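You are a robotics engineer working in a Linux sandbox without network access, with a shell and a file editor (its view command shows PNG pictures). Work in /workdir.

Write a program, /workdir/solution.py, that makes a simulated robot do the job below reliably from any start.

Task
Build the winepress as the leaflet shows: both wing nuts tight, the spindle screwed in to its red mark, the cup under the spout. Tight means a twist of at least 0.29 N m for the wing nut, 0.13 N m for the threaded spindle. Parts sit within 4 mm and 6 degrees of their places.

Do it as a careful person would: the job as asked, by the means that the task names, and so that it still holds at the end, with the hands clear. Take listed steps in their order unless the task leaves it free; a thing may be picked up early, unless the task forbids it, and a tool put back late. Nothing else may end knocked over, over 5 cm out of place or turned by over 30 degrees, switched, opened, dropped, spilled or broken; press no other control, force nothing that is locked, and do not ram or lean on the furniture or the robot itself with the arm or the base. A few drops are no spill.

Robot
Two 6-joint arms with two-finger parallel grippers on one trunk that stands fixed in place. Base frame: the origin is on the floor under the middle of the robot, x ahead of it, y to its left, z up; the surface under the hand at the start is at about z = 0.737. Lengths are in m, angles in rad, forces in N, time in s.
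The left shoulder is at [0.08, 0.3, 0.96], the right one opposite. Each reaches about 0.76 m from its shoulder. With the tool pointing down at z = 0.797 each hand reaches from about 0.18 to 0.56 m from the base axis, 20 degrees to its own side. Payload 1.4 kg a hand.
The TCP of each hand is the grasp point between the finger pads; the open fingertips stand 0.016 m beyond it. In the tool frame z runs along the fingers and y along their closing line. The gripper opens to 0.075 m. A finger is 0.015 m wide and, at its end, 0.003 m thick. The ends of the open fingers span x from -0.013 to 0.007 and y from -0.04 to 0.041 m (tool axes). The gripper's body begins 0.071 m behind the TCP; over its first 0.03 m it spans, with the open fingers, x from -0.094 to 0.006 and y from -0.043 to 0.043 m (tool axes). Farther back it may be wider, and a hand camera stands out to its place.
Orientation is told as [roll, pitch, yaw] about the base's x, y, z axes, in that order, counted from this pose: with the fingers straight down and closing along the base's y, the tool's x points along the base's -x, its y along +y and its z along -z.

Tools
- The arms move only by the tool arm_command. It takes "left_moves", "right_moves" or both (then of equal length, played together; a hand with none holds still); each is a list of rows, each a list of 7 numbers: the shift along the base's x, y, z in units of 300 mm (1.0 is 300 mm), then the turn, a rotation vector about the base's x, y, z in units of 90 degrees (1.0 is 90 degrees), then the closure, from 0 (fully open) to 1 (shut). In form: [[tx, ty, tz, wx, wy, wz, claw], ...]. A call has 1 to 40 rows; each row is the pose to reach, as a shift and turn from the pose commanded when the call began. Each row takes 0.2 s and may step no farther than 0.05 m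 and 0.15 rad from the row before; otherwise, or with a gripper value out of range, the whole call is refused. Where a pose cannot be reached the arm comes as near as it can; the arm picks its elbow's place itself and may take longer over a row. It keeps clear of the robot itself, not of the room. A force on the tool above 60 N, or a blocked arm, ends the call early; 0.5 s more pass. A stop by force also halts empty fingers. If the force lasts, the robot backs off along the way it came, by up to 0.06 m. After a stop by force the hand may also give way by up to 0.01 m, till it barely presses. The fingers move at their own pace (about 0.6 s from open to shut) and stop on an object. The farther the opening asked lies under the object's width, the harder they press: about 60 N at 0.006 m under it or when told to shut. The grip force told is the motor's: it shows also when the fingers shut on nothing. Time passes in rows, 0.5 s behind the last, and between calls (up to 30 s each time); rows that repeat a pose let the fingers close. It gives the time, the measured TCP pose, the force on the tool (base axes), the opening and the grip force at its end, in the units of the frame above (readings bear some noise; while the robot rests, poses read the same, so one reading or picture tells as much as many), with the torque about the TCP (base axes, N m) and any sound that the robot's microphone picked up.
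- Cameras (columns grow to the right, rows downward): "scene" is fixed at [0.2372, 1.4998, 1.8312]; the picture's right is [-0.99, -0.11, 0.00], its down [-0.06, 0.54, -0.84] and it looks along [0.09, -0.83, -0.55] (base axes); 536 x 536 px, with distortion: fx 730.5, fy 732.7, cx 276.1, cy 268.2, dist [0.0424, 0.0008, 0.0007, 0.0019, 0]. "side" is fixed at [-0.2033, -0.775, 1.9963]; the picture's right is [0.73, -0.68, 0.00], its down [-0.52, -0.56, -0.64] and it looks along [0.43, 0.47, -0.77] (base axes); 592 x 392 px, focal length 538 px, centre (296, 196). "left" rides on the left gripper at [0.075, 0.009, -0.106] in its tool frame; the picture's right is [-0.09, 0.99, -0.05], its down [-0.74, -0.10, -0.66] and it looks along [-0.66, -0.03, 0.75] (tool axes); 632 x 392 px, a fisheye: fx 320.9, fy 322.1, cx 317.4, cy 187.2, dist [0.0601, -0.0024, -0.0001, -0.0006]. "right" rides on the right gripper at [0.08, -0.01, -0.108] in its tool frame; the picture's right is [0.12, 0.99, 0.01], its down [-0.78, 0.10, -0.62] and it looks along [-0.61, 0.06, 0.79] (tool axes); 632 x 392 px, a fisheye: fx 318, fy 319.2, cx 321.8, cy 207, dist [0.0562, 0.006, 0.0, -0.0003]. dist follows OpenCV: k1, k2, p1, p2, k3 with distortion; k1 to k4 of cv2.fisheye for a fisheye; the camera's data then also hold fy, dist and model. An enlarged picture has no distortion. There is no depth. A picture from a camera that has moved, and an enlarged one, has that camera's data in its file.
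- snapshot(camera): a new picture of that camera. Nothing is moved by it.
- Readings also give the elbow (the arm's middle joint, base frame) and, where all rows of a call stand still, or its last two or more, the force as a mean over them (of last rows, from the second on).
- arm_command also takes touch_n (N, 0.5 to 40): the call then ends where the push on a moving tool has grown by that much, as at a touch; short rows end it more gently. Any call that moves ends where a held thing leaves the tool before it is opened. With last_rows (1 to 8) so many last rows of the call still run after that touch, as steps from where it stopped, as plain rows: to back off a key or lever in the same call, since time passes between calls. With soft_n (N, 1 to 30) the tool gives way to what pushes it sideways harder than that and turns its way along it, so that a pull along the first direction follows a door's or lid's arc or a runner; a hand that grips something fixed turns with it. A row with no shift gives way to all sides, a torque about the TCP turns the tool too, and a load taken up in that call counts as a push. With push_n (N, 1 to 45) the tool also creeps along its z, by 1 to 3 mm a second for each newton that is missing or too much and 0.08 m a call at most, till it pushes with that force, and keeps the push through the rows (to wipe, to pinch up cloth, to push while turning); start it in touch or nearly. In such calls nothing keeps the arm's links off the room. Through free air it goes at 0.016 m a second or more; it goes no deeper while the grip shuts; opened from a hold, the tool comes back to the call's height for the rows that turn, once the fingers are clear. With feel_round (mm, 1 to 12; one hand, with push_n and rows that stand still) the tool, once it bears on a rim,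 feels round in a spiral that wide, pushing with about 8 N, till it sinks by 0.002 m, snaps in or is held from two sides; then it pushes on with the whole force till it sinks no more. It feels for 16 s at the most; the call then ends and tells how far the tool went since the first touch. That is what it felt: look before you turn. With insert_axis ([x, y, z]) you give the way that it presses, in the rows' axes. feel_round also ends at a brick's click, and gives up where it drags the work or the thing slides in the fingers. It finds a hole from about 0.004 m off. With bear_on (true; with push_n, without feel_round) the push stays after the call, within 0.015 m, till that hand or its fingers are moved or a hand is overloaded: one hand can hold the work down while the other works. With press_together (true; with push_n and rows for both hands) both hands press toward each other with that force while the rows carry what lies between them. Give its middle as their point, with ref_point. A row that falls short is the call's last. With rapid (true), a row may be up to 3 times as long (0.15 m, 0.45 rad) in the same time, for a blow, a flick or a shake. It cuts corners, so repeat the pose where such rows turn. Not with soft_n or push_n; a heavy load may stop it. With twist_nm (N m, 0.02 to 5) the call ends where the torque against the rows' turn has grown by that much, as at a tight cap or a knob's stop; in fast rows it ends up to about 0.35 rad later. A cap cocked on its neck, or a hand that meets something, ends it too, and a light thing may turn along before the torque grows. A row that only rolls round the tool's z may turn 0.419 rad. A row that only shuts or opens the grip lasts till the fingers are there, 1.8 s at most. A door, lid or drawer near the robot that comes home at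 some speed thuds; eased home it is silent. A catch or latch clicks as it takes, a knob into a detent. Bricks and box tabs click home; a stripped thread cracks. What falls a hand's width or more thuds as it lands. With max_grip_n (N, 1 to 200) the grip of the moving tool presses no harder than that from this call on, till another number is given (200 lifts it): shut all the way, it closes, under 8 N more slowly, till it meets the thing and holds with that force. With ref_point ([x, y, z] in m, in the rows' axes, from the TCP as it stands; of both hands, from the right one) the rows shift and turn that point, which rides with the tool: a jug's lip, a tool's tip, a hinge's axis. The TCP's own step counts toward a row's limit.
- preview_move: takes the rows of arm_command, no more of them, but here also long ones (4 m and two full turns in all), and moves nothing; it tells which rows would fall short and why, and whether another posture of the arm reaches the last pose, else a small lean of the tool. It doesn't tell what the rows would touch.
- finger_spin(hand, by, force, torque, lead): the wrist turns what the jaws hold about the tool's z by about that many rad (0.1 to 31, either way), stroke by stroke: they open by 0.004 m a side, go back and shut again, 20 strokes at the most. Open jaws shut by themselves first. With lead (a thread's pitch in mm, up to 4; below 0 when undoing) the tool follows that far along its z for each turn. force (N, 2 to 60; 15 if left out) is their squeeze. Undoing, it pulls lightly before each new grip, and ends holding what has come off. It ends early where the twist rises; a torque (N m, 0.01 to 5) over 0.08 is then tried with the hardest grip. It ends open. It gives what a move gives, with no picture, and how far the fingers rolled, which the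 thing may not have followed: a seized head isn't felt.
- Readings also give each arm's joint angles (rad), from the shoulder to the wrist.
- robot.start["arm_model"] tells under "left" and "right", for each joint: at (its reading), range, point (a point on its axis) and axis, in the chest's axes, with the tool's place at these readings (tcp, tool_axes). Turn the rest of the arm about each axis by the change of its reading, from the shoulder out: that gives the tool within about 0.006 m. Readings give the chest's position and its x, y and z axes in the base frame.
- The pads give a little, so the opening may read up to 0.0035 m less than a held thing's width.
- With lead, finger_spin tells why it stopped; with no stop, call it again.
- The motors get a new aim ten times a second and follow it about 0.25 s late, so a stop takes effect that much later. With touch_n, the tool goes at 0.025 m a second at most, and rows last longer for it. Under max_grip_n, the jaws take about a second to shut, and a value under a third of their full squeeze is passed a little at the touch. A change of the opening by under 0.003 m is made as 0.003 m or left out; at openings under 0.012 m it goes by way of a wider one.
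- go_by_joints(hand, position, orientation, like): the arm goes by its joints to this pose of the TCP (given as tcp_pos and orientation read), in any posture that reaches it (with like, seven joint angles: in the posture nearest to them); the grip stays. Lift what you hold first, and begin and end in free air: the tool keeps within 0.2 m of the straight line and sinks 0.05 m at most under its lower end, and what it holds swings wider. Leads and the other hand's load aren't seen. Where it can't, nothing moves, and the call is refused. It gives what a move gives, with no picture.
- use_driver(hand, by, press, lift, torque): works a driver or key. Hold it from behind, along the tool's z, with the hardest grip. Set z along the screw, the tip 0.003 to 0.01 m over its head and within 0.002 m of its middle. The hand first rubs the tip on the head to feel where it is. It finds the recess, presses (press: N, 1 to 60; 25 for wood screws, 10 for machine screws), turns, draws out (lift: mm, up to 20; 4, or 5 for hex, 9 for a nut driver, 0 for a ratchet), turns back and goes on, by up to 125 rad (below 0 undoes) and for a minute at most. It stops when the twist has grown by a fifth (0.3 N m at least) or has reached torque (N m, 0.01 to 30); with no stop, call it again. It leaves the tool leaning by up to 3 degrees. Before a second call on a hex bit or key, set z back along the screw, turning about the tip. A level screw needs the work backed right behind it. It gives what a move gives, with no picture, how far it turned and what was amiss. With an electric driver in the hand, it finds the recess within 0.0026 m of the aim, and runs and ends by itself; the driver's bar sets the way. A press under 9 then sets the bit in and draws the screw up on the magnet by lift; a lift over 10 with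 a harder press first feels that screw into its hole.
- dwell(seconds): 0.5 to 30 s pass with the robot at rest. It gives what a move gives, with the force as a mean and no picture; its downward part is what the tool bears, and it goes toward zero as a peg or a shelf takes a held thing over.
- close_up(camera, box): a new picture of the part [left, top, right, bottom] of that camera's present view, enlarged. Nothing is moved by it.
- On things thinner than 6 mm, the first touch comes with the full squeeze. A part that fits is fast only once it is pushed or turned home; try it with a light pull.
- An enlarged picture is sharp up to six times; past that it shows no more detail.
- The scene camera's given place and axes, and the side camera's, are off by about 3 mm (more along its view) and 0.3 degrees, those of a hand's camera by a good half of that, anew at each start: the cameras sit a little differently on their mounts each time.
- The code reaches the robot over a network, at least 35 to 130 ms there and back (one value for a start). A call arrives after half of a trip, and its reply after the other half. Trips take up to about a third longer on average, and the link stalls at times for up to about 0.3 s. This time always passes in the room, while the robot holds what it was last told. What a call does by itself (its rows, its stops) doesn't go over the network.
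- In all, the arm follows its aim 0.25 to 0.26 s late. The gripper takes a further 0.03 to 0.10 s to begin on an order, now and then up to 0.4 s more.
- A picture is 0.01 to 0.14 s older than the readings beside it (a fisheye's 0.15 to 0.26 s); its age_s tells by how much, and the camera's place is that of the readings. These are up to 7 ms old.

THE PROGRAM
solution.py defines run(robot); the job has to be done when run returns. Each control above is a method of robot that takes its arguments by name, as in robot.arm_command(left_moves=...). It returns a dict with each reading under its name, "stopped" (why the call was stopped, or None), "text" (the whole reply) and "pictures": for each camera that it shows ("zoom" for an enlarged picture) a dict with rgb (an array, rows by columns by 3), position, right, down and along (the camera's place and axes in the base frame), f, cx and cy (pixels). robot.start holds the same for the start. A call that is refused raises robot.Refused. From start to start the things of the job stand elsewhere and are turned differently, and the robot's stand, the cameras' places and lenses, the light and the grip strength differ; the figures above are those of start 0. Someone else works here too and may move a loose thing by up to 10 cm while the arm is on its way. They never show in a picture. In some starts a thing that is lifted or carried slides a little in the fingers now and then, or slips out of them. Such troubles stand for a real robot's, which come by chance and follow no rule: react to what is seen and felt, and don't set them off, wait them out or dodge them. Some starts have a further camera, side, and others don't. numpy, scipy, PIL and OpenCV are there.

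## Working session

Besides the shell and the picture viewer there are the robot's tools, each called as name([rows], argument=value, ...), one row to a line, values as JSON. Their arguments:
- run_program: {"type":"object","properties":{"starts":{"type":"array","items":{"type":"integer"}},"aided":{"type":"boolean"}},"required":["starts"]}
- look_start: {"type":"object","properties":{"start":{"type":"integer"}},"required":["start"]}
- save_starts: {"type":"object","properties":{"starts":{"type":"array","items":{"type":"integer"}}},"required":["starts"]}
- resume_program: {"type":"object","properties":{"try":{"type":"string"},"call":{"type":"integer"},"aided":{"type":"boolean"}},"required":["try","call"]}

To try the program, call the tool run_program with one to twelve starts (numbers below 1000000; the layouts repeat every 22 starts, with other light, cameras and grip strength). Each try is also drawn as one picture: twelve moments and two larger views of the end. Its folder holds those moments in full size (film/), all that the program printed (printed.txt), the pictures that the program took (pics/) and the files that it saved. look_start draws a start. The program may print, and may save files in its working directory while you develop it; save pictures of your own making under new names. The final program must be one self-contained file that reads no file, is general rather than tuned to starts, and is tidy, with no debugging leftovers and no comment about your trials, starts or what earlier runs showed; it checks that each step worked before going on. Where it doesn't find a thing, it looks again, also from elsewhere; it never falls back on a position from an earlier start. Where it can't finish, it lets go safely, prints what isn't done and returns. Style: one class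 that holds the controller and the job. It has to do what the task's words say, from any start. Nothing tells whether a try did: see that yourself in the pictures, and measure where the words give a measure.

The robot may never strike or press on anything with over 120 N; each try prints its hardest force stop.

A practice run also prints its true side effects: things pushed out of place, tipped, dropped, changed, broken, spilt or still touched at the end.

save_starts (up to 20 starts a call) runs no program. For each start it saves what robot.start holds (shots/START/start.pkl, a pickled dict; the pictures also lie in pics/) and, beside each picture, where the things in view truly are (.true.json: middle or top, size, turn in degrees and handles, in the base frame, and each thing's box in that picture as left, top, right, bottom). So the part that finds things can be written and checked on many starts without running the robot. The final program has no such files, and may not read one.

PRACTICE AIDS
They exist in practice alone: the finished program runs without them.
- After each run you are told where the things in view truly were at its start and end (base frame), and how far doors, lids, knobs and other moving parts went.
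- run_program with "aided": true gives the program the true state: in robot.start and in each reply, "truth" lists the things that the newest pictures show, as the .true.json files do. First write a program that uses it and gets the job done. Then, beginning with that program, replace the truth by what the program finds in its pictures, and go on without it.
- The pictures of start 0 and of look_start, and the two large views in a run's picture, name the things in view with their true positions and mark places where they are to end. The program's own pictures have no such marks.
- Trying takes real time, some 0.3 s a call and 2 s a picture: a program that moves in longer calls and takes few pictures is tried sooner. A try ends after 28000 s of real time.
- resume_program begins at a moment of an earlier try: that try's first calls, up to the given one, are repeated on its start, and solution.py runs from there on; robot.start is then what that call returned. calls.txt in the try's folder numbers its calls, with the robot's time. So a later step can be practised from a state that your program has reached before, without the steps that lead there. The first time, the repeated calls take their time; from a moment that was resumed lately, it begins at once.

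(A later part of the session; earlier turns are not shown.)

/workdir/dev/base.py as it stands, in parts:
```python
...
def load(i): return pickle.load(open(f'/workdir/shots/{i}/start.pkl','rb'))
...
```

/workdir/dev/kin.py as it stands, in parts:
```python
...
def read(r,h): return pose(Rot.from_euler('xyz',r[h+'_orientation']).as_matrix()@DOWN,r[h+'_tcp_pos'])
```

```bash
mkdir -p /workdir/src && cd /workdir/src && cat > 10_geometry.py <<'E'
# ---------------------------------------------------------------- poses

def rot(vector):
    """Rotation matrix of a rotation vector."""
    return cv2.Rodrigues(np.asarray(vector, float))[0]


def rotvec(matrix):
    """Rotation vector of a rotation matrix."""
    skew = np.array([matrix[2, 1] - matrix[1, 2], matrix[0, 2] - matrix[2, 0], matrix[1, 0] - matrix[0, 1]]) / 2
    sine, cosine = norm(skew), (matrix[0, 0] + matrix[1, 1] + matrix[2, 2] - 1) / 2
    if cosine < -0.99:
        return Rotation.from_matrix(matrix[:3, :3]).as_rotvec()
    return skew * (math.atan2(sine, cosine) / sine if sine > 1e-12 else 1.0)


def pose(at=(0, 0, 0), axes=None):
    """4x4 pose from a place and a rotation matrix."""
    result = np.eye(4)
    result[:3, 3] = at
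    if axes is not None:
        result[:3, :3] = axes
    return result


def turn(x=0.0, y=0.0, z=0.0):
    """Pose that only turns, by a rotation vector."""
    return pose(axes=rot([x, y, z]))


def inv(frame):
    return pose(-frame[:3, :3].T @ frame[:3, 3], frame[:3, :3].T)


def carry(frame, points):
    """Points given in a frame, expressed in the frame's parent."""
    return np.asarray(points) @ frame[:3, :3].T + frame[:3, 3]


def shifted(frame, by):
    return pose(frame[:3, 3] + by, frame[:3, :3])


def nudged(frame, twist):
    """The frame after a small shift and turn along its own axes."""
    return frame @ pose(twist[:3], rot(twist[3:]))


def offset(frame, other):
    """The shift and turn, in the frame's own axes, that lead to the other frame."""
    step = inv(frame) @ other
    return np.r_[step[:3, 3], rotvec(step)]


def between(first, last, part):
    return nudged(first, part * offset(first, last))


def unit(vector):
    return vector / (norm(vector, axis=-1, keepdims=True) + 1e-12)


def wrap(angle, period=2 * PI):
    return (angle + period / 2) % period - period / 2


def heading(vector):
    return math.atan2(vector[1], vector[0])


# ---------------------------------------------------------------- shapes (in millimetres)

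class Solid:
    """A convex piece of a shape, or a hole in it: bounding planes and sampled sharp edges."""

    def __init__(self, colour, outline, z0, z1, frame=None, radii=None, rims=(True, True)):
        self.colour, self.radii, self.span = colour, radii, (z0, z1)
        self.frame = np.eye(4) if frame is None else frame
        low = np.c_[outline, np.full(len(outline), z0)]
        high = np.c_[np.array(outline) * (radii[1] / radii[0] if radii else 1), np.full(len(outline), z1)]
        sides = unit(np.cross(np.roll(low, -1, 0) - low, high - low))
        self.normals = np.r_[sides, [-UP, UP]] @ self.frame[:3, :3].T
        self.levels = np.sum(self.normals * carry(self.frame, np.r_[low, low[:1], high[:1]]), 1)
        self.corners = carry(self.frame, np.r_[low, high])
        edges = [np.zeros((0, 6))]
        for ring, sharp in zip((low, high), rims):
            if sharp and radii:
                edges.append(self.circle(norm(ring[0, :2]), ring[0, 2]))
            elif sharp:
                edges += map(self.line, ring, np.roll(ring, -1, 0))
        if not radii:
            edges += map(self.line, low, high)
        self.edges = self.placed(np.vstack(edges))

    @staticmethod
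    def line(first, last):
        length = norm(last - first)
        count = int(1.73 * length ** 0.6) + 1
        parts = (np.arange(count)[:, None] + 0.5) / count
        return np.c_[first + parts * (last - first), np.tile(unit(last - first), (count, 1))]

    @staticmethod
    def circle(radius, z):
        angle = np.linspace(0, 2 * PI, int(9.7 * radius ** 0.6), endpoint=False)
        cos, sin, zero = np.cos(angle), np.sin(angle), 0 * angle
        return np.c_[radius * cos, radius * sin, zero + z, -sin, cos, zero]

    def placed(self, edges):
        return np.c_[carry(self.frame, edges[:, :3]), edges[:, 3:] @ self.frame[:3, :3].T]

    def contour(self, eye):
        """Points and directions of the two lines at which a round side turns away from the eye."""
        eye = carry(inv(self.frame), eye)
        (r0, r1), (z0, z1) = self.radii, self.span
        cosine = (r0 + (r1 - r0) * (eye[2] - z0) / (z1 - z0)) / (norm(eye[:2]) + 1e-9)
        if abs(cosine) > 0.95 or z1 - z0 < 2:
            return np.zeros((0, 6))
        lines = []
        for angle in heading(eye) + np.array([1, -1]) * math.acos(cosine):
            out = np.array([math.cos(angle), math.sin(angle), 0])
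            lines.append(self.line(r0 * out + z0 * UP, r1 * out + z1 * UP))
        return self.placed(np.vstack(lines))


def box(colour, x, y, z, frame=None, **more):
    """A box; x and y are each a half width or a pair of bounds."""
    (x0, x1), (y0, y1) = [(-side, side) if np.isscalar(side) else sorted(side) for side in (x, y)]
    return Solid(colour, [(x0, y0), (x1, y0), (x1, y1), (x0, y1)], *z, frame, **more)


def rod(colour, radius, z, frame=None, **more):
    """A cylinder, or with two radii a cone, along z."""
    radii = (radius, radius) if np.isscalar(radius) else radius
    angle = np.linspace(0, 2 * PI, 12 if radii[0] < 15 else 36, endpoint=False)
    return Solid(colour, radii[0] * np.c_[np.cos(angle), np.sin(angle)], *z, frame, radii, **more)


class Shape:
    """A union of convex solids, less holes. Marks are flat prints that hide nothing."""

    def __init__(self, solids, holes=(), marks=()):
        self.solids, self.holes = list(solids), list(holes)
        pieces = self.solids + self.holes
        self.normals = np.vstack([piece.normals for piece in pieces]).astype(np.float32)
        self.levels = np.concatenate([piece.levels for piece in pieces]).astype(np.float32)
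        self.firsts = np.cumsum([0] + [len(piece.levels) for piece in pieces[:-1]])
        self.outward = np.concatenate([np.full(len(piece.levels), 1 if piece in self.solids else -1, np.float32)
                                       for piece in pieces])
        self.colours = np.array([list(COLOURS).index(solid.colour) for solid in self.solids])
        self.edges = np.vstack([piece.edges for piece in pieces])
        self.marks = np.vstack([np.zeros((0, 6))] + [mark.edges for mark in marks])
        self.corners = np.vstack([solid.corners for solid in self.solids])
        self.low, self.high = self.corners.min(0), self.corners.max(0)
        self.middle = (self.low + self.high) / 2
        self.radius = norm(self.corners - self.middle, axis=1).max()

    def cast(self, eye, rays, shrink):
        """For each ray: how far it goes to the surface, the colour there and which face it meets."""
        room = self.levels - shrink * self.outward - self.normals @ eye.astype(np.float32)
        rate = rays.astype(np.float32) @ self.normals.T
        rate[rate == 0] = 1e-9
        reach = room / rate
        fronts = np.where(rate < 0, reach, -np.inf)
        enter = np.maximum.reduceat(fronts, self.firsts, 1)
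        leave = np.minimum.reduceat(np.where(rate > 0, reach, np.inf), self.firsts, 1)
        count = len(self.solids)
        hit = enter[:, :count]
        for hole in range(count, len(self.firsts)):
            hit = np.where((enter[:, [hole]] <= hit + 0.02) & (hit < leave[:, [hole]]), leave[:, [hole]], hit)
        hit = np.where((hit < leave[:, :count] - 0.02) & (hit > 0), hit, np.inf)
        depth = hit.min(1)
        face = np.abs(reach - np.minimum(depth, 1e9)[:, None]).argmin(1)
        return depth, self.colours[hit.argmin(1)], self.normals[face] * self.outward[face, None]

    def distance(self, points):
        """A lower bound of each point's distance from the shape; negative inside."""
        outside = np.maximum.reduceat(points.astype(np.float32) @ self.normals.T - self.levels, self.firsts, 1)
        nearest = outside[:, :len(self.solids)].min(1)
        return np.maximum(nearest, -outside[:, len(self.solids):].min(1)) if self.holes else nearest


class Body:
    """Something with a pose, given in the frame of its parent if it has one."""

    def __init__(self, name, shape=None, local=None, parent=None, scale=MM):
        self.name, self.shape, self.parent, self.scale = name, shape, parent, scale
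        self.local = np.eye(4) if local is None else local

    @property
    def pose(self):
        return self.local if self.parent is None else self.parent.pose @ self.local

    @property
    def at(self):
        return self.pose[:3, 3]

    @property
    def middle(self):
        return self.point(self.shape.middle)

    @property
    def radius(self):
        return self.shape.radius * self.scale

    def point(self, millimetres):
        return carry(self.pose, np.asarray(millimetres) * self.scale)

    def frame(self, millimetres, yaw=0.0):
        return self.pose @ pose(np.asarray(millimetres) * self.scale) @ turn(z=yaw)

    def attach(self, parent):
        """Changes the parent and keeps the place."""
        self.local = self.pose if parent is None else inv(parent.pose) @ self.pose
        self.parent = parent

    def distance(self, points, within=0.06):
        local = carry(inv(self.pose), points) / self.scale
        result = np.maximum(self.shape.low - local, local - self.shape.high).max(1)
        near = result * self.scale < within
        if near.any():
            result[near] = self.shape.distance(local[near])
        return result * self.scale


def cast(bodies, eye, rays, shrink=0.0):
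    """What rays from the eye meet first: depth, index of the colour and surface normal."""
    depth, colour, normal = np.full(len(rays), np.inf), np.zeros(len(rays), int), np.zeros((len(rays), 3))
    for body in bodies:
        aimed = np.flatnonzero(norm(np.cross(rays, body.middle - eye), axis=1) < body.radius)
        if len(aimed):
            frame = body.pose
            far, paint, facing = body.shape.cast(carry(inv(frame), eye) / body.scale,
                                                 rays[aimed] @ frame[:3, :3], shrink)
            first = far * body.scale < depth[aimed]
            depth[aimed[first]], colour[aimed[first]] = far[first] * body.scale, paint[first]
            normal[aimed[first]] = facing[first] @ frame[:3, :3].T
    return depth, colour, normal
E
cat > 00_head.py <<'E'
"""Builds the winepress."""
import math

import cv2
import numpy as np
from numpy.linalg import norm
from scipy.spatial.transform import Rotation

PI, DEG, MM = math.pi, math.pi / 180, 1e-3
UP = np.array([0.0, 0.0, 1.0])

# Typical colours of the materials; None where it depends on what is mirrored or what lies behind.
COLOURS = {"unknown": None, "steel": None, "green": (105, 140, 100), "red": (165, 45, 50), "mark": (205, 45, 35),
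           "beech": (195, 155, 95), "rack": (175, 125, 70), "board": (150, 112, 58), "cream": (210, 210, 175),
           "brass": (175, 120, 25), "dark": (55, 55, 52)}
E
cat > 30_vision.py <<'E'
# ---------------------------------------------------------------- pictures

def tone(rgb):
    """Log colour as (red against green, yellow against blue, brightness): light only shifts it."""
    logs = np.log(np.asarray(rgb, np.float32) + 10)
    return logs @ np.array([[1, 0.4, 0.12], [-1, 0.4, 0.12], [0, -0.8, 0.12]], np.float32)


TONES = np.array([tone(rgb) if rgb else np.full(3, np.nan) for rgb in COLOURS.values()])


class View:
    """One picture, with its lens and the body that carries the camera."""

    def __init__(self, picture, carrier, mount):
        self.picture, self.carrier, self.mount = picture, carrier, mount
        self.rgb = cv2.GaussianBlur(picture["rgb"].astype(np.float32), (0, 0), 0.7)
        self.size = np.array(self.rgb.shape[1::-1])
        self.focal = np.array([picture["f"], picture.get("fy", picture["f"])])
        self.centre = np.array([picture["cx"], picture["cy"]]) - 0.5

    @property
    def pose(self):
        return self.carrier.pose @ self.mount

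    @property
    def eye(self):
        return self.pose[:3, 3]

    def lens(self, local):
        """Pixels of points given in the camera's axes."""
        model, k = self.picture.get("model"), self.picture.get("dist")
        if model == "fisheye":
            side = norm(local[..., :2], axis=-1, keepdims=True) + 1e-12
            angle = np.minimum(np.arctan2(side, local[..., 2:]), 1.6)
            flat = local[..., :2] / side * angle * np.polyval([k[3], k[2], k[1], k[0], 1], angle ** 2)
        else:
            flat = local[..., :2] / np.maximum(local[..., 2:], 1e-4)
            if model == "radial":
                square = np.sum(flat ** 2, -1, keepdims=True)
                skew = np.array([k[3], k[2]])
                flat = flat * (np.polyval([k[4], k[1], k[0], 1], square) + 2 * (flat @ skew)[..., None]) + skew * square
        return flat * self.focal + self.centre

    def project(self, points):
        return self.lens(carry(inv(self.pose), points))

    def rays(self, pixels):
        """Unit directions in the room of the given pixels."""
        flat = (pixels - self.centre) / self.focal
        for _ in range(8):
            side = norm(flat, axis=-1, keepdims=True) + 1e-12
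            fisheye = self.picture.get("model") == "fisheye"
            local = np.concatenate([flat, side / np.tan(side) if fisheye else np.ones_like(side)], -1)
            flat = flat + 0.9 * (pixels - self.lens(local)) / self.focal
        return unit(local) @ self.pose[:3, :3].T

    def inside(self, pixels, margin=2):
        return np.all((pixels > margin) & (pixels < self.size - 1 - margin), -1)

    def sample(self, pixels, image=None):
        grid = np.clip(pixels, -5, 5000).astype(np.float32)
        return cv2.remap(self.rgb if image is None else image, grid, None, cv2.INTER_LINEAR,
                         borderMode=cv2.BORDER_REPLICATE)


class Outline:
    """The edges of a body that a view should show, and the change of colour due across each."""

    def __init__(self, view, body, scene, most=500):
        self.view, self.body = view, body
        eye, shape = view.eye, body.shape
        local_eye = carry(inv(body.pose), eye) / body.scale
        edges = np.vstack([shape.marks, shape.edges] + [s.contour(local_eye) for s in shape.solids if s.radii])
        printed = np.arange(len(edges)) < len(shape.marks)
        points, along = body.point(edges[:, :3]), edges[:, 3:] @ body.pose[:3, :3].T
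        rays, far = unit(points - eye), norm(points - eye, axis=1)
        across = np.cross(rays, along)
        keep = np.flatnonzero(view.inside(view.project(points)) & (norm(across, axis=1) > 0.25))
        keep = keep[cast(scene, eye, rays[keep], 0.25)[0] > far[keep] - 0.1 * MM]
        if len(keep) > most:
            keep = keep[np.linspace(0, len(keep) - 1, most).astype(int)]
        points, across, far = points[keep], unit(across[keep]), far[keep]
        aside = across * np.maximum(0.7 * MM, 1.2 * far / view.focal[0])[:, None]
        (far0, paint0, face0), (far1, paint1, face1) = [cast(scene, eye, unit(points + way * aside - eye))
                                                        for way in (-1, 1)]
        jump = np.abs(np.minimum(far0, 9) - np.minimum(far1, 9)) > 12 * norm(aside, axis=1)
        real = printed[keep] | (paint0 != paint1) | (np.sum(face0 * face1, 1) < 0.7) | jump
        self.local, self.across = edges[keep[real], :3], across[real]
        self.change = (TONES[paint1] - TONES[paint0])[real]
        self.plain = (paint0 == paint1)[real]
        self.known = norm(np.nan_to_num(self.change), axis=1) > 0.2
        self.change[~self.known] = 0
        self.pixels = view.project(points[real])
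        direction = unit(view.project(points[real] + 1e-4 * along[keep[real]]) - self.pixels)
        self.normal = direction[:, ::-1] * [1, -1]
        gain = np.sum(self.normal * (view.project(points[real] + 1e-4 * self.across) - self.pixels), 1) / 1e-4
        self.normal *= np.sign(gain)[:, None]
        self.gain = np.abs(gain)  # pixels to the metre
        self.found = self.worth = self.match = None

    def __len__(self):
        return len(self.local)

    def likeness(self, change):
        """How well measured changes of tone (points by samples by 3) agree with the expected ones: 0 to 1."""
        due = self.change[:, None, :]
        part = np.sum(change * due, -1) / (np.sum(due * due, -1) + 1e-6)
        size = np.sum(change * change, -1)
        aligned = part ** 2 * np.sum(due * due, -1) / (size + 1e-6)
        coloured = np.clip(1.6 * part, 0, 1) * aligned
        some = size / (size + 0.07 ** 2)
        grey = np.where(self.plain[:, None], np.exp(-(change[..., 0] / 0.4) ** 2), 1)
        return np.where(self.known[:, None], np.maximum(coloured, 0.04 * some), 0.45 * some * grey)

    def search(self, reach):
        """Finds the likeliest edges within the reach (m) on both sides of each point."""
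        half = int(np.clip(reach * np.median(self.gain), 3, 70)) + 3
        steps = np.arange(-half, half + 1)
        line = self.pixels[:, None] + steps[:, None] * self.normal[:, None]
        along = self.normal[:, None, ::-1] * [1, -1]
        rgb = sum(self.view.sample(line + way * along) for way in (-2, 0, 2)) / 3
        slope = norm(rgb[:, 2:] - rgb[:, :-2], axis=-1)
        before, here, after = slope[:, :-2], slope[:, 1:-1], slope[:, 2:]
        tones = tone(rgb)
        worth = self.likeness(tones[:, 4:] - tones[:, :-4])
        worth *= (here > before) & (here >= after) & (here > 4) & self.view.inside(line[:, 2:-2])
        place = steps[2:-2] + 0.5 * (after - before) / np.maximum(2 * here - before - after, 1e-3)
        best = np.argsort(-worth, 1)[:, :6]
        self.found, self.worth = np.take_along_axis(place, best, 1), np.take_along_axis(worth, best, 1)

    def misfit(self, blur):
        """For each point: where it is, how its misfit changes as it moves, the misfit (px) and its weight."""
        points = self.body.point(self.local)
        probes = self.view.project(points[:, None] + 1e-5 * np.r_[np.zeros((1, 3)), np.eye(3)])
        sideways = np.sum((probes - self.pixels[:, None]) * self.normal[:, None], -1)
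        slope = (sideways[:, 1:] - sideways[:, :1]) / 1e-5
        gaps = self.found - sideways[:, :1]
        spread = np.hypot(0.8, blur * self.gain)
        votes = self.worth * np.exp(-0.5 * np.minimum((gaps / spread[:, None]) ** 2, 60))
        total = votes.sum(1)
        self.match = total / (total + 0.15)
        miss = np.sum(votes * gaps, 1) / (total + 1e-9)
        return points, slope, miss, self.match / spread ** 2 / (1 + len(self) / 100)


def spread(shift, tilt):
    """Covariance of a pose from its uncertainties along (mm) and about (degrees) its axes."""
    return np.diag(np.r_[np.ones(3) * shift * MM, np.ones(3) * tilt * DEG] ** 2)


def equations(outlines, free, blur):
    """Normal equations of the edge misfits in the poses of the free bodies; the last unknown is the size."""
    matrix, vector = np.zeros((6 * len(free) + 1,) * 2), np.zeros(6 * len(free) + 1)
    for outline in outlines:
        points, slope, miss, weight = outline.misfit(blur)
        rows = np.zeros((len(points), len(vector)))
        for link, sign in ((outline.body, 1), (outline.view.carrier, -1)):
            while link is not None:
                if link in free:
                    frame, first = link.pose, 6 * free.index(link)
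                    rows[:, first:first + 3] += sign * slope @ frame[:3, :3]
                    rows[:, first + 3:first + 6] += sign * np.cross(points - frame[:3, 3], slope) @ frame[:3, :3]
                link = link.parent
        rows[:, -1] = np.sum(slope * (points - outline.body.at), 1)
        matrix += rows.T @ (rows * weight[:, None])
        vector += rows.T @ (miss * weight)
    return matrix, vector


def fit(pairs, priors, scene, reach, resize=0.0, sized=()):
    """Moves the bodies in priors ({body: covariance}) until each (view, body) pair's edges meet the picture.

    Returns the final outlines and the covariance of all unknowns."""
    free, first = list(priors), [body.local for body in priors]
    stiffness = np.zeros((6 * len(free) + 1,) * 2)
    for k, body in enumerate(free):
        stiffness[6 * k:6 * k + 6, 6 * k:6 * k + 6] = np.linalg.inv(priors[body] + 1e-14 * np.eye(6))
    stiffness[-1, -1] = 1 / (resize ** 2 + 1e-14)
    grown, matrix, outlines = 0.0, 0 * stiffness, []
    rounds = max(2, math.ceil(math.log(reach / MM) / math.log(2.5)) + 1)
    for wide in np.geomspace(reach, MM, rounds):
        outlines = [Outline(view, body, scene(view)) for view, body in pairs]
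        outlines = [outline for outline in outlines if len(outline) > 5]
        for outline in outlines:
            outline.search(1.3 * wide)
        for blur in wide * np.array([0.6, 0.5, 0.4, 0.3, 0.3, 0.3]):
            matrix, vector = equations(outlines, free, blur)
            strayed = np.concatenate([offset(start, body.local) for start, body in zip(first, free)] + [[grown]])
            step = np.linalg.solve(matrix + stiffness, vector - stiffness @ strayed)
            for k, body in enumerate(free):
                body.local = nudged(body.local, step[6 * k:6 * k + 6])
            for body in sized:
                body.scale *= 1 + step[-1]
            grown += step[-1]
    return outlines, np.linalg.inv(matrix + stiffness)
E
cd ../dev && cat > lib.py <<'E'
import glob as _g, pickle, json, time, sys, os
for _f in sorted(_g.glob('/workdir/src/[0-9]*.py')): exec(compile(open(_f).read(),_f,'exec'))
from PIL import Image
np.set_printoptions(precision=2,suppress=True,linewidth=170)
def campose(p): return pose(p['position'],Rotation.from_matrix(np.c_[p['right'],p['down'],p['along']]).as_matrix())
def draw(view,outlines,sc=1):
    im=cv2.resize(view.picture['rgb'],None,fx=sc,fy=sc,interpolation=cv2.INTER_CUBIC)
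    for o in outlines:
        if o.view is not view: continue
        uv=(view.project(o.body.point(o.local))+0.5)*sc-0.5
        for k,u in enumerate(uv):
            c=(255,255,0) if o.match is None else ((0,255,255) if o.match[k]>0.4 else (255,0,255))
            if np.abs(u).max()<9000: cv2.circle(im,(int(u[0]*16),int(u[1]*16)),10,c,-1,cv2.LINE_AA,4)
    return im
def tile(ims,nc,f='/workdir/tmp/m1.png'):
    H=max(i.shape[0] for i in ims); W=max(i.shape[1] for i in ims); nr=(len(ims)+nc-1)//nc
    o=np.zeros((H*nr,W*nc,3),np.uint8)
    for k,im in enumerate(ims): o[(k//nc)*H:(k//nc)*H+im.shape[0],(k%nc)*W:(k%nc)*W+im.shape[1]]=im
    Image.fromarray(o).save(f)
E
cat > dims.py <<'E'
from lib import *
class P(dict):
    __getattr__=dict.__getitem__
def press(p):
    s=[box('board',(p.bx0,p.bx1),p.by,(0,p.bz)), box('cream',p.tx,p.ty,(p.tz0,p.tz1),rims=(True,False))]
    s+=[box('cream',(p.tx-p.w,p.tx),p.ty,(p.tz1,p.tz2),rims=(False,True)),box('cream',(p.sx,-p.tx),p.sy,(p.tz0,p.tz1))]
    for g in (1,-1):
        s+=[box('cream',p.tx,(g*(p.ty-p.w),g*p.ty),(p.tz1,p.tz2),rims=(False,True)),box('cream',(-p.tx,p.w-p.tx),(g*p.sy,g*p.ty),(p.tz1,p.tz2),rims=(False,True)),
            box('cream',(p.sx,p.w-p.tx),(g*(p.sy-p.w),g*p.sy),(p.tz1,p.tz2),rims=(False,True))]
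        F=pose((0,g*p.py,0))
        s+=[rod('steel',p.cr,(p.tz1,p.cz),F,rims=(True,False)),rod('steel',p.pr,(p.cz,p.sh),F,rims=(False,True)),rod('steel',p.sr,(p.sh,p.tip),F,rims=(False,True))]
        s+=[rod('mark',(p.lr,p.lr1),(p.bz,p.tz0),pose((h*p.lx,g*p.ly,0))) for h in (1,-1)]
        s+=[rod('steel',p.br,(p.bz,p.bz+4),pose((x,g*p.boy,0)),rims=(False,True)) for x in (p.bo1,p.bo2)]
    return Shape(s,marks=[rod('cream',r,(0,p.bz+0.2),pose((p.cx,0,0)),rims=(False,True)) for r in (p.c0,p.c1)])
def foot(p):
    s=[rod('red',p.R,(0,p.h))]
    for g in (1,-1):
        s+=[box('red',(g*60,g*p.L),(h*p.f0,h*p.f1),(0,p.fh)) for h in (1,-1)]+[box('red',(g*60,g*p.L0),p.f0,(0,p.fh))]
    return Shape(s,[rod('red',p.r,(0,p.h))]+[box('red',p.sx,(p.s0,p.s1),(p.sz,p.h),turn(z=k*36*DEG+18*DEG),rims=(False,True)) for k in range(10)])
def top(p): return Shape([rod('red',p.R,(0,p.h))],[rod('red',p.r,(0,p.h))])
def plate(p): return Shape([rod('beech',p.R,(0,p.h)),rod('steel',p.r,(p.h,p.H))])
def beam(p): return Shape([box('red',p.L,p.w,(0,p.h)),rod('brass',p.R,(p.h,p.H))],[rod('red',p.r,(0,p.H))]+[rod('red',p.hr,(0,p.h),pose((g*p.hx,0,0))) for g in (1,-1)])
def cup(p): return Shape([rod('cream',(p.R0,p.R),(0,p.h))],[rod('cream',p.r,(3,p.h),rims=(False,True))])
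def stave(p): return Shape([box('beech',p.a,p.b,(0,p.h))])
def rack(p): return Shape([box('rack',p.X,p.Y,(0,p.H))]+[box('beech',p.a,p.b,(6,p.h),pose((i*p.dx,j*p.dy,0))) for i in (-.5,.5) for j in range(-2,3)])
def spindle(p): return Shape([rod('steel',p.r,(0,p.m0),rims=(True,False)),rod('mark',p.mr,(p.m0,p.m1)),rod('steel',p.r,(p.m1,p.h0),rims=(False,False)),rod('steel',p.R,(p.h0,p.h1)),rod('dark',p.hr,(-p.hl,p.hl),pose((0,0,p.hz))@turn(y=PI/2))])
def nut(p):
    W=[(p.x0,p.z0),(p.x1,p.z1),(p.x2,p.z2),(p.x3,p.z3),(p.x4,p.z4),(p.x5,p.z5)]
    return Shape([rod('brass',(p.R0,p.R1),(0,p.h))]+[Solid('brass',W,-p.t,p.t,turn(z=a)@turn(x=PI/2)) for a in (0,PI)],[rod('brass',p.r,(0,p.h))])
D=dict(press=P(bx0=-160,bx1=88,by=133,bz=8,tx=85,ty=126.5,tz0=47,tz1=51,tz2=58,w=3,sx=-108,sy=11,py=92.5,cr=9.5,cz=63,pr=6,sh=175,sr=3.9,tip=203,lr=10,lr1=8,lx=66,ly=108,br=6,boy=121.5,bo1=-145.5,bo2=-101,cx=-124.5,c0=26,c1=28.7),
 foot=P(R=68.5,h=18,L=100.5,f0=10,f1=18,fh=12,L0=81,r=46,sx=13.7,s0=51.5,s1=62.5,sz=4),top=P(R=68,h=16,r=46),plate=P(R=44,h=14,r=11.5,H=60),
 beam=P(L=107.5,w=14,h=14,R=12,H=24,r=6,hr=4.5,hx=92.5),cup=P(R0=25.5,R=26,h=42,r=23.5),rack=P(X=54,Y=122,H=22,a=13,b=5,h=81,dx=59,dy=45),
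 spindle=P(r=5.8,m0=24,m1=29,mr=6,h0=88,R=10,h1=105,hr=5.3,hl=29,hz=97),
 nut=P(x0=6,z0=4,x1=14,z1=5,x2=20.5,z2=14.5,x3=19.5,z3=21,x4=14.5,z4=22,x5=5.5,z5=12,R0=8.8,R1=7,h=12,t=2,r=4))
SH=dict(press=press,foot=foot,top=top,plate=plate,beam=beam,cup=cup,rack=rack,spindle=spindle,nut=nut)
o=pickle.load(open('../runs/005_start4/log.pkl','rb'))
Z=0.730
def flat(x,y,a): return pose((x,y,Z))@turn(z=a*DEG)
T0=dict(press=flat(0.6,-0.0156,5.15),foot=flat(.787,-.199,-124+180),top=flat(.629,.23,0),plate=flat(.605,.385,0),beam=flat(.577,-.289,-75),cup=flat(.417,-.222,0),rack=flat(.4393,.3385,17),
  spindle=pose((.512,-.366,Z+.006))@turn(z=126*DEG)@turn(y=87*DEG)@turn(z=PI/2))
B={n:Body(n,SH[n](D[n]),T0[n]) for n in T0}
table=Body('table',Shape([box('green',(300,1100),700,(-30,0))]),pose((0,0,Z)))
cams={c:Body(c,None,campose(o[c+'press'])) for c in ('scene','side')}
V={n:View(p,cams[c],np.eye(4)) for c in cams for n,p in o.items() if n.startswith(c)}
scene=lambda v:list(B.values())+[table]
pairs=[(V[c+n],B[b]) for c in cams for n,b in (('press','press'),('postL','press'),('postR','press'),('spout','press'),('foot','foot'),('top','top'),('plate','plate'),('beam','beam'),('cup','cup'),('cup','spindle'),('beam','spindle'),('rack','rack'))]
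if __name__=='__main__':
    t=time.time()
    out,C=fit([p for p in pairs if p[1].name in('foot','top','beam','plate')],{c:spread(3,.3) for c in cams.values()},scene,0.012)
    print(time.time()-t,[offset(campose(o[c+'press']),cams[c].local)*1e3 for c in cams])
    out,C=fit(pairs,{b:spread(np.array([5,5,1]),np.array([.01,.01,3])) if n!='spindle' else spread(5,3) for n,b in B.items()},scene,0.008)
    print(time.time()-t,{n:offset(T0[n],B[n].local)*1e3 for n in B})
    tile([draw(V[n],out) for n in ('scenepress','scenepostL','scenefoot','sidepress','sidebeam','siderack')],3)
E
python3 dims.py
```

```text
0.3567178249359131 [array([ 2.75,  3.09, -2.36,  3.82, -6.69, -5.05]), array([-1.51, -1.42, -1.63,  1.11,  2.48, -1.72])]
1.4248251914978027 {'press': array([ 4.72,  6.51,  5.48,  0.05, -0.13,  9.44]), 'foot': array([-0.31,  0.1 , -0.21,  0.  , -0.02,  6.98]), 'top': array([ -0.06,  -0.12,  -1.13,  -0.01,  -0.01, -71.47]), 'plate': array([ 0.35,  0.32,  1.41, -0.01, -0.  ,  9.16]), 'beam': array([0.27, 0.1 , 0.22, 0.  , 0.03, 3.85]), 'cup': array([-0.12,  0.22,  0.18, -0.  , -0.  , -0.5 ]), 'rack': array([-0.36,  0.44, -2.22,  0.  ,  0.  , -4.65]), 'spindle': array([  1.89,   0.52,  -0.21,   7.37, -38.  ,   5.6 ])}
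```

View /workdir/tmp/m1.png

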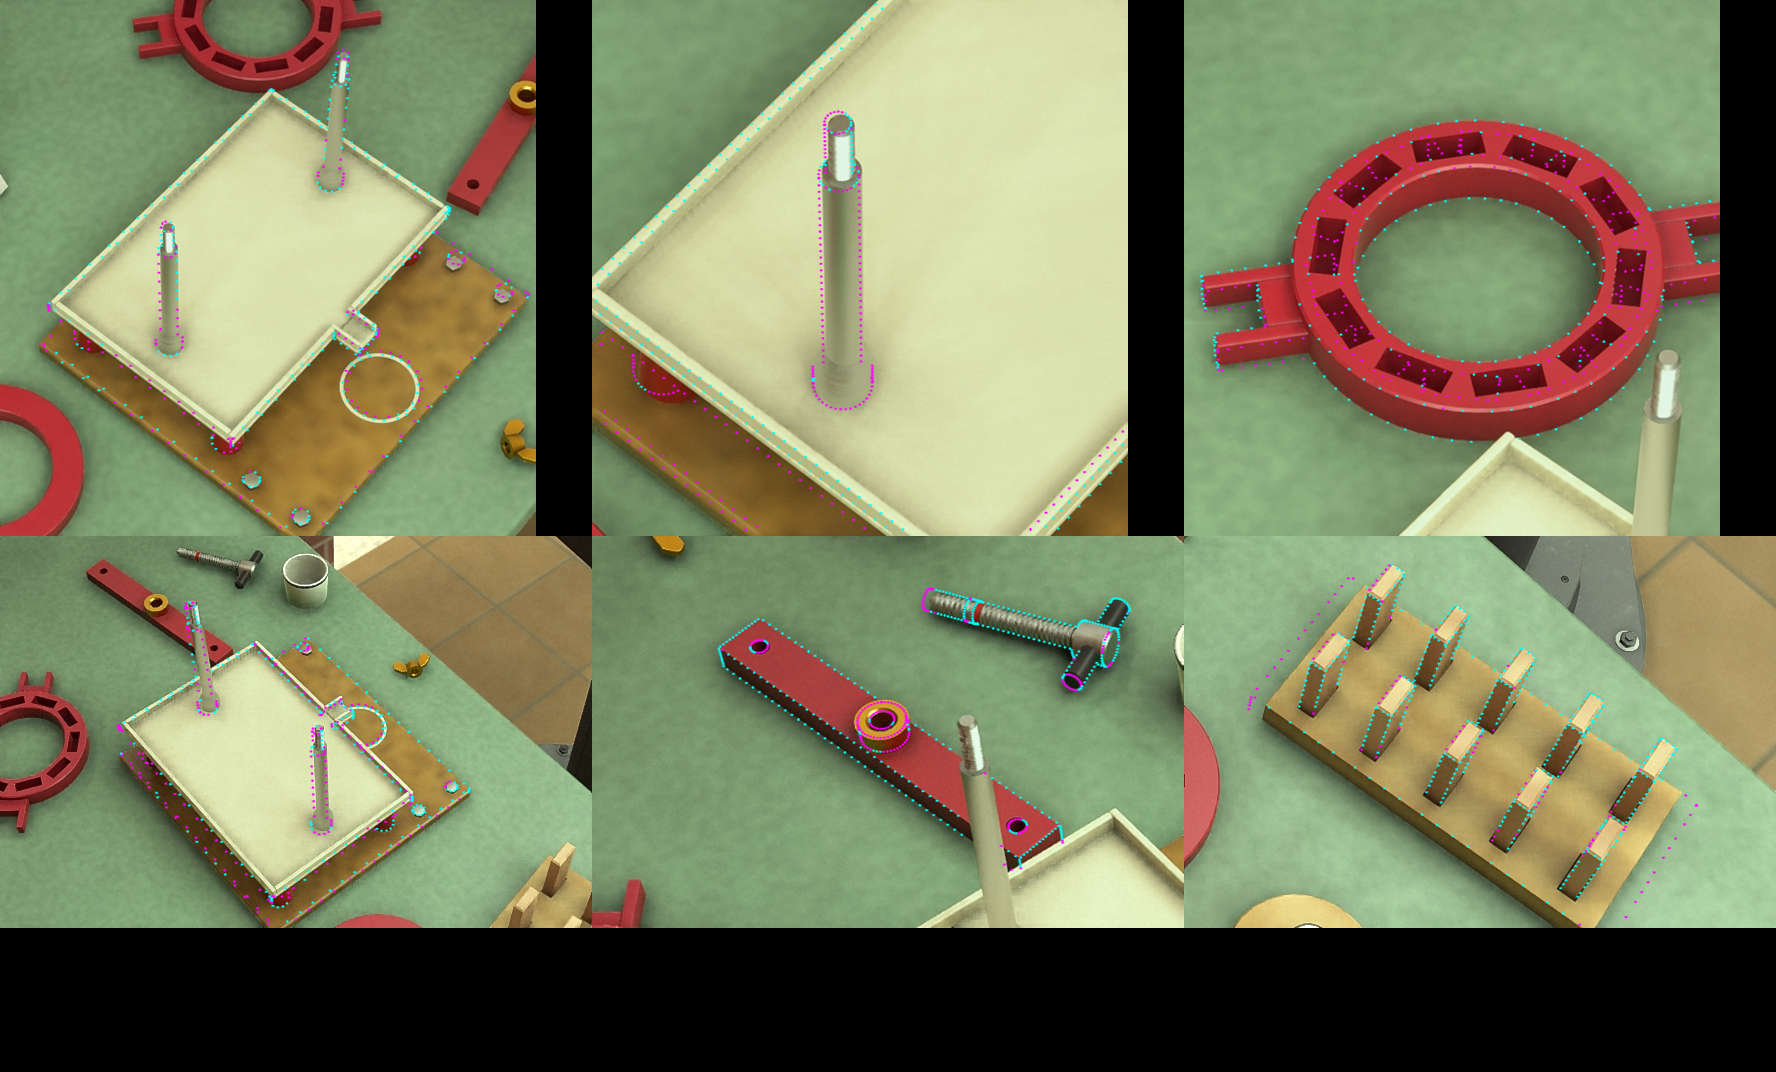

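```bash
cd /workdir/dev && sed -i 's/k\*36\*DEG+18\*DEG/k*36*DEG/; s/bz=8,/bz=12,/; s/tz0=47,tz1=51,tz2=58/tz0=54,tz1=58,tz2=64/; s/cz=63/cz=70/; s/sh=175/sh=181/; s/tip=203/tip=208/; s/Y=122/Y=113/; s/press=flat(0.6,-0.0156,5.15)/press=flat(0.604,-0.0087,5.7)/' dims.py && cat > dimfit.py <<'E'
from dims import *
from scipy.spatial import cKDTree
def alledges(shape,eye): return np.vstack([shape.marks, shape.edges] + [s.contour(eye) for s in shape.solids if s.radii])[:,:3]
def dimfit(pairs,priors,names,reaches,sd=2.0,fixed=(),scene=scene):
    free=list(priors); first=[b.local for b in free]; n0=6*len(free)
    keys=[(n,k) for n in names for k in D[n] if (n,k) not in fixed]; v0=np.array([D[n][k] for n,k in keys],float)
    S=np.zeros((n0+len(keys),)*2)
    for k,b in enumerate(free): S[6*k:6*k+6,6*k:6*k+6]=np.linalg.inv(priors[b])
    S[n0:,n0:]=np.eye(len(keys))/sd**2
    for reach in reaches:
        outs=[Outline(v,b,scene(v),1500) for v,b in pairs]; outs=[o for o in outs if len(o)>5]
        alt={(n,k):SH[n](P({**D[n],k:D[n][k]+1e-5})) for n,k in keys}
        for o in outs:
            o.search(1.3*reach); eye=carry(inv(o.body.pose),o.view.eye)/o.body.scale
            E=alledges(o.body.shape,eye); idx=cKDTree(E).query(o.local)[1]; o.J=np.zeros((len(o),3,len(keys)))
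            for j,(n,k) in enumerate(keys):
                if n==o.body.name:
                    E2=alledges(alt[n,k],eye)
                    if len(E2)==len(E): o.J[:,:,j]=(E2[idx]-E[idx])/1e-5
        for blur in reach*np.array([.6,.5,.4,.3,.3,.3,.3]):
            H=S.copy(); g=-S@np.concatenate([offset(a,b.local) for a,b in zip(first,free)]+[np.array([D[n][k] for n,k in keys])-v0])
            for o in outs:
                pts,slope,miss,w=o.misfit(blur); rows=np.zeros((len(o),len(g))); w=w*(1+len(o)/100)/2
                for link,sg in ((o.body,1),(o.view.carrier,-1)):
                    if link in free:
                        F=link.pose; i=6*free.index(link); rows[:,i:i+3]=sg*slope@F[:3,:3]; rows[:,i+3:i+6]=sg*np.cross(pts-F[:3,3],slope)@F[:3,:3]
                rows[:,n0:]=np.einsum('ni,nij->nj',slope@o.body.pose[:3,:3]*o.body.scale,o.J)
                H+=rows.T@(rows*w[:,None]); g+=rows.T@(miss*w)
            st=np.linalg.solve(H,g)
            for k,b in enumerate(free): b.local=nudged(b.local,st[6*k:6*k+6])
            for (n,k),d in zip(keys,st[n0:]): D[n][k]+=d
            for o in outs: o.local=o.local+o.J@st[n0:]
        for v,b in pairs:
            if b.name in names: b.shape=SH[b.name](D[b.name])
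    e=np.sqrt(np.diag(np.linalg.inv(H)))[n0:]
    for n in names: print(n,' '.join(f'{k}={D[n][k]:.1f}'+('?' if x>0.3 else '') for (m,k),x in zip(keys,e) if m==n))
    return outs
if __name__=='__main__':
    fit([p for p in pairs if p[1].name in('foot','top','beam','plate')],{c:spread(3,.3) for c in cams.values()},scene,0.012)
    pr={b:spread(np.array([5,5,.01]),np.array([.01,.01,3])) if n!='spindle' else spread(5,3) for n,b in B.items()}
    fit(pairs,pr,scene,0.008)
    for n in ('foot','top','plate','beam','cup','rack'): B[n].local[:2,3]=T0[n][:2,3]; pr[B[n]]=spread(np.array([.3,.3,.01]),np.array([.01,.01,3]))
    pr.update({c:spread(3,.3) for c in cams.values()})
    out=dimfit(pairs,pr,list(B),[.004,.004,.003,.003,.002,.002,.001,.001,.0007])
    pickle.dump((D,{n:b.local for n,b in {**B,**cams}.items()}),open('dims.pkl','wb'))
    tile([draw(V[n],out) for n in ('scenepress','scenepostL','scenespout','sidepress','sidepostL','siderack')],3)
E
python3 dimfit.py
```

```text
press bx0=-158.4 bx1=93.3 by=133.5 bz=10.6 tx=84.3 ty=124.1 tz0=57.6 tz1=61.2 tz2=69.6 w=3.4 sx=-104.9 sy=11.1 py=91.5 cr=9.9 cz=70.0? pr=5.9 sh=185.6 sr=3.9 tip=209.8 lr=11.5 lr1=9.1? lx=64.7 ly=104.3 br=5.4 boy=119.4 bo1=-144.4 bo2=-99.6 cx=-122.7 c0=28.0 c1=28.0
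foot R=68.3 h=17.7 L=100.1 f0=11.0 f1=16.7 fh=11.5 L0=80.5 r=46.0 sx=13.2 s0=50.4 s1=61.0 sz=4.0?
top R=68.1 h=14.5 r=46.2
plate R=43.6 h=15.1 r=12.9 H=57.0
beam L=107.4 w=13.9 h=13.3 R=13.4 H=23.5 r=7.9 hr=4.6 hx=91.5
cup R0=23.7 R=25.8 h=41.1 r=23.8
rack X=54.6 Y=111.2 H=19.7 a=13.0 b=4.9 h=78.0 dx=59.7 dy=44.7
spindle r=5.8 m0=25.5? m1=25.7? mr=6.0 h0=85.0? R=9.9 h1=100.9? hr=5.7 hl=28.0 hz=93.9?
```

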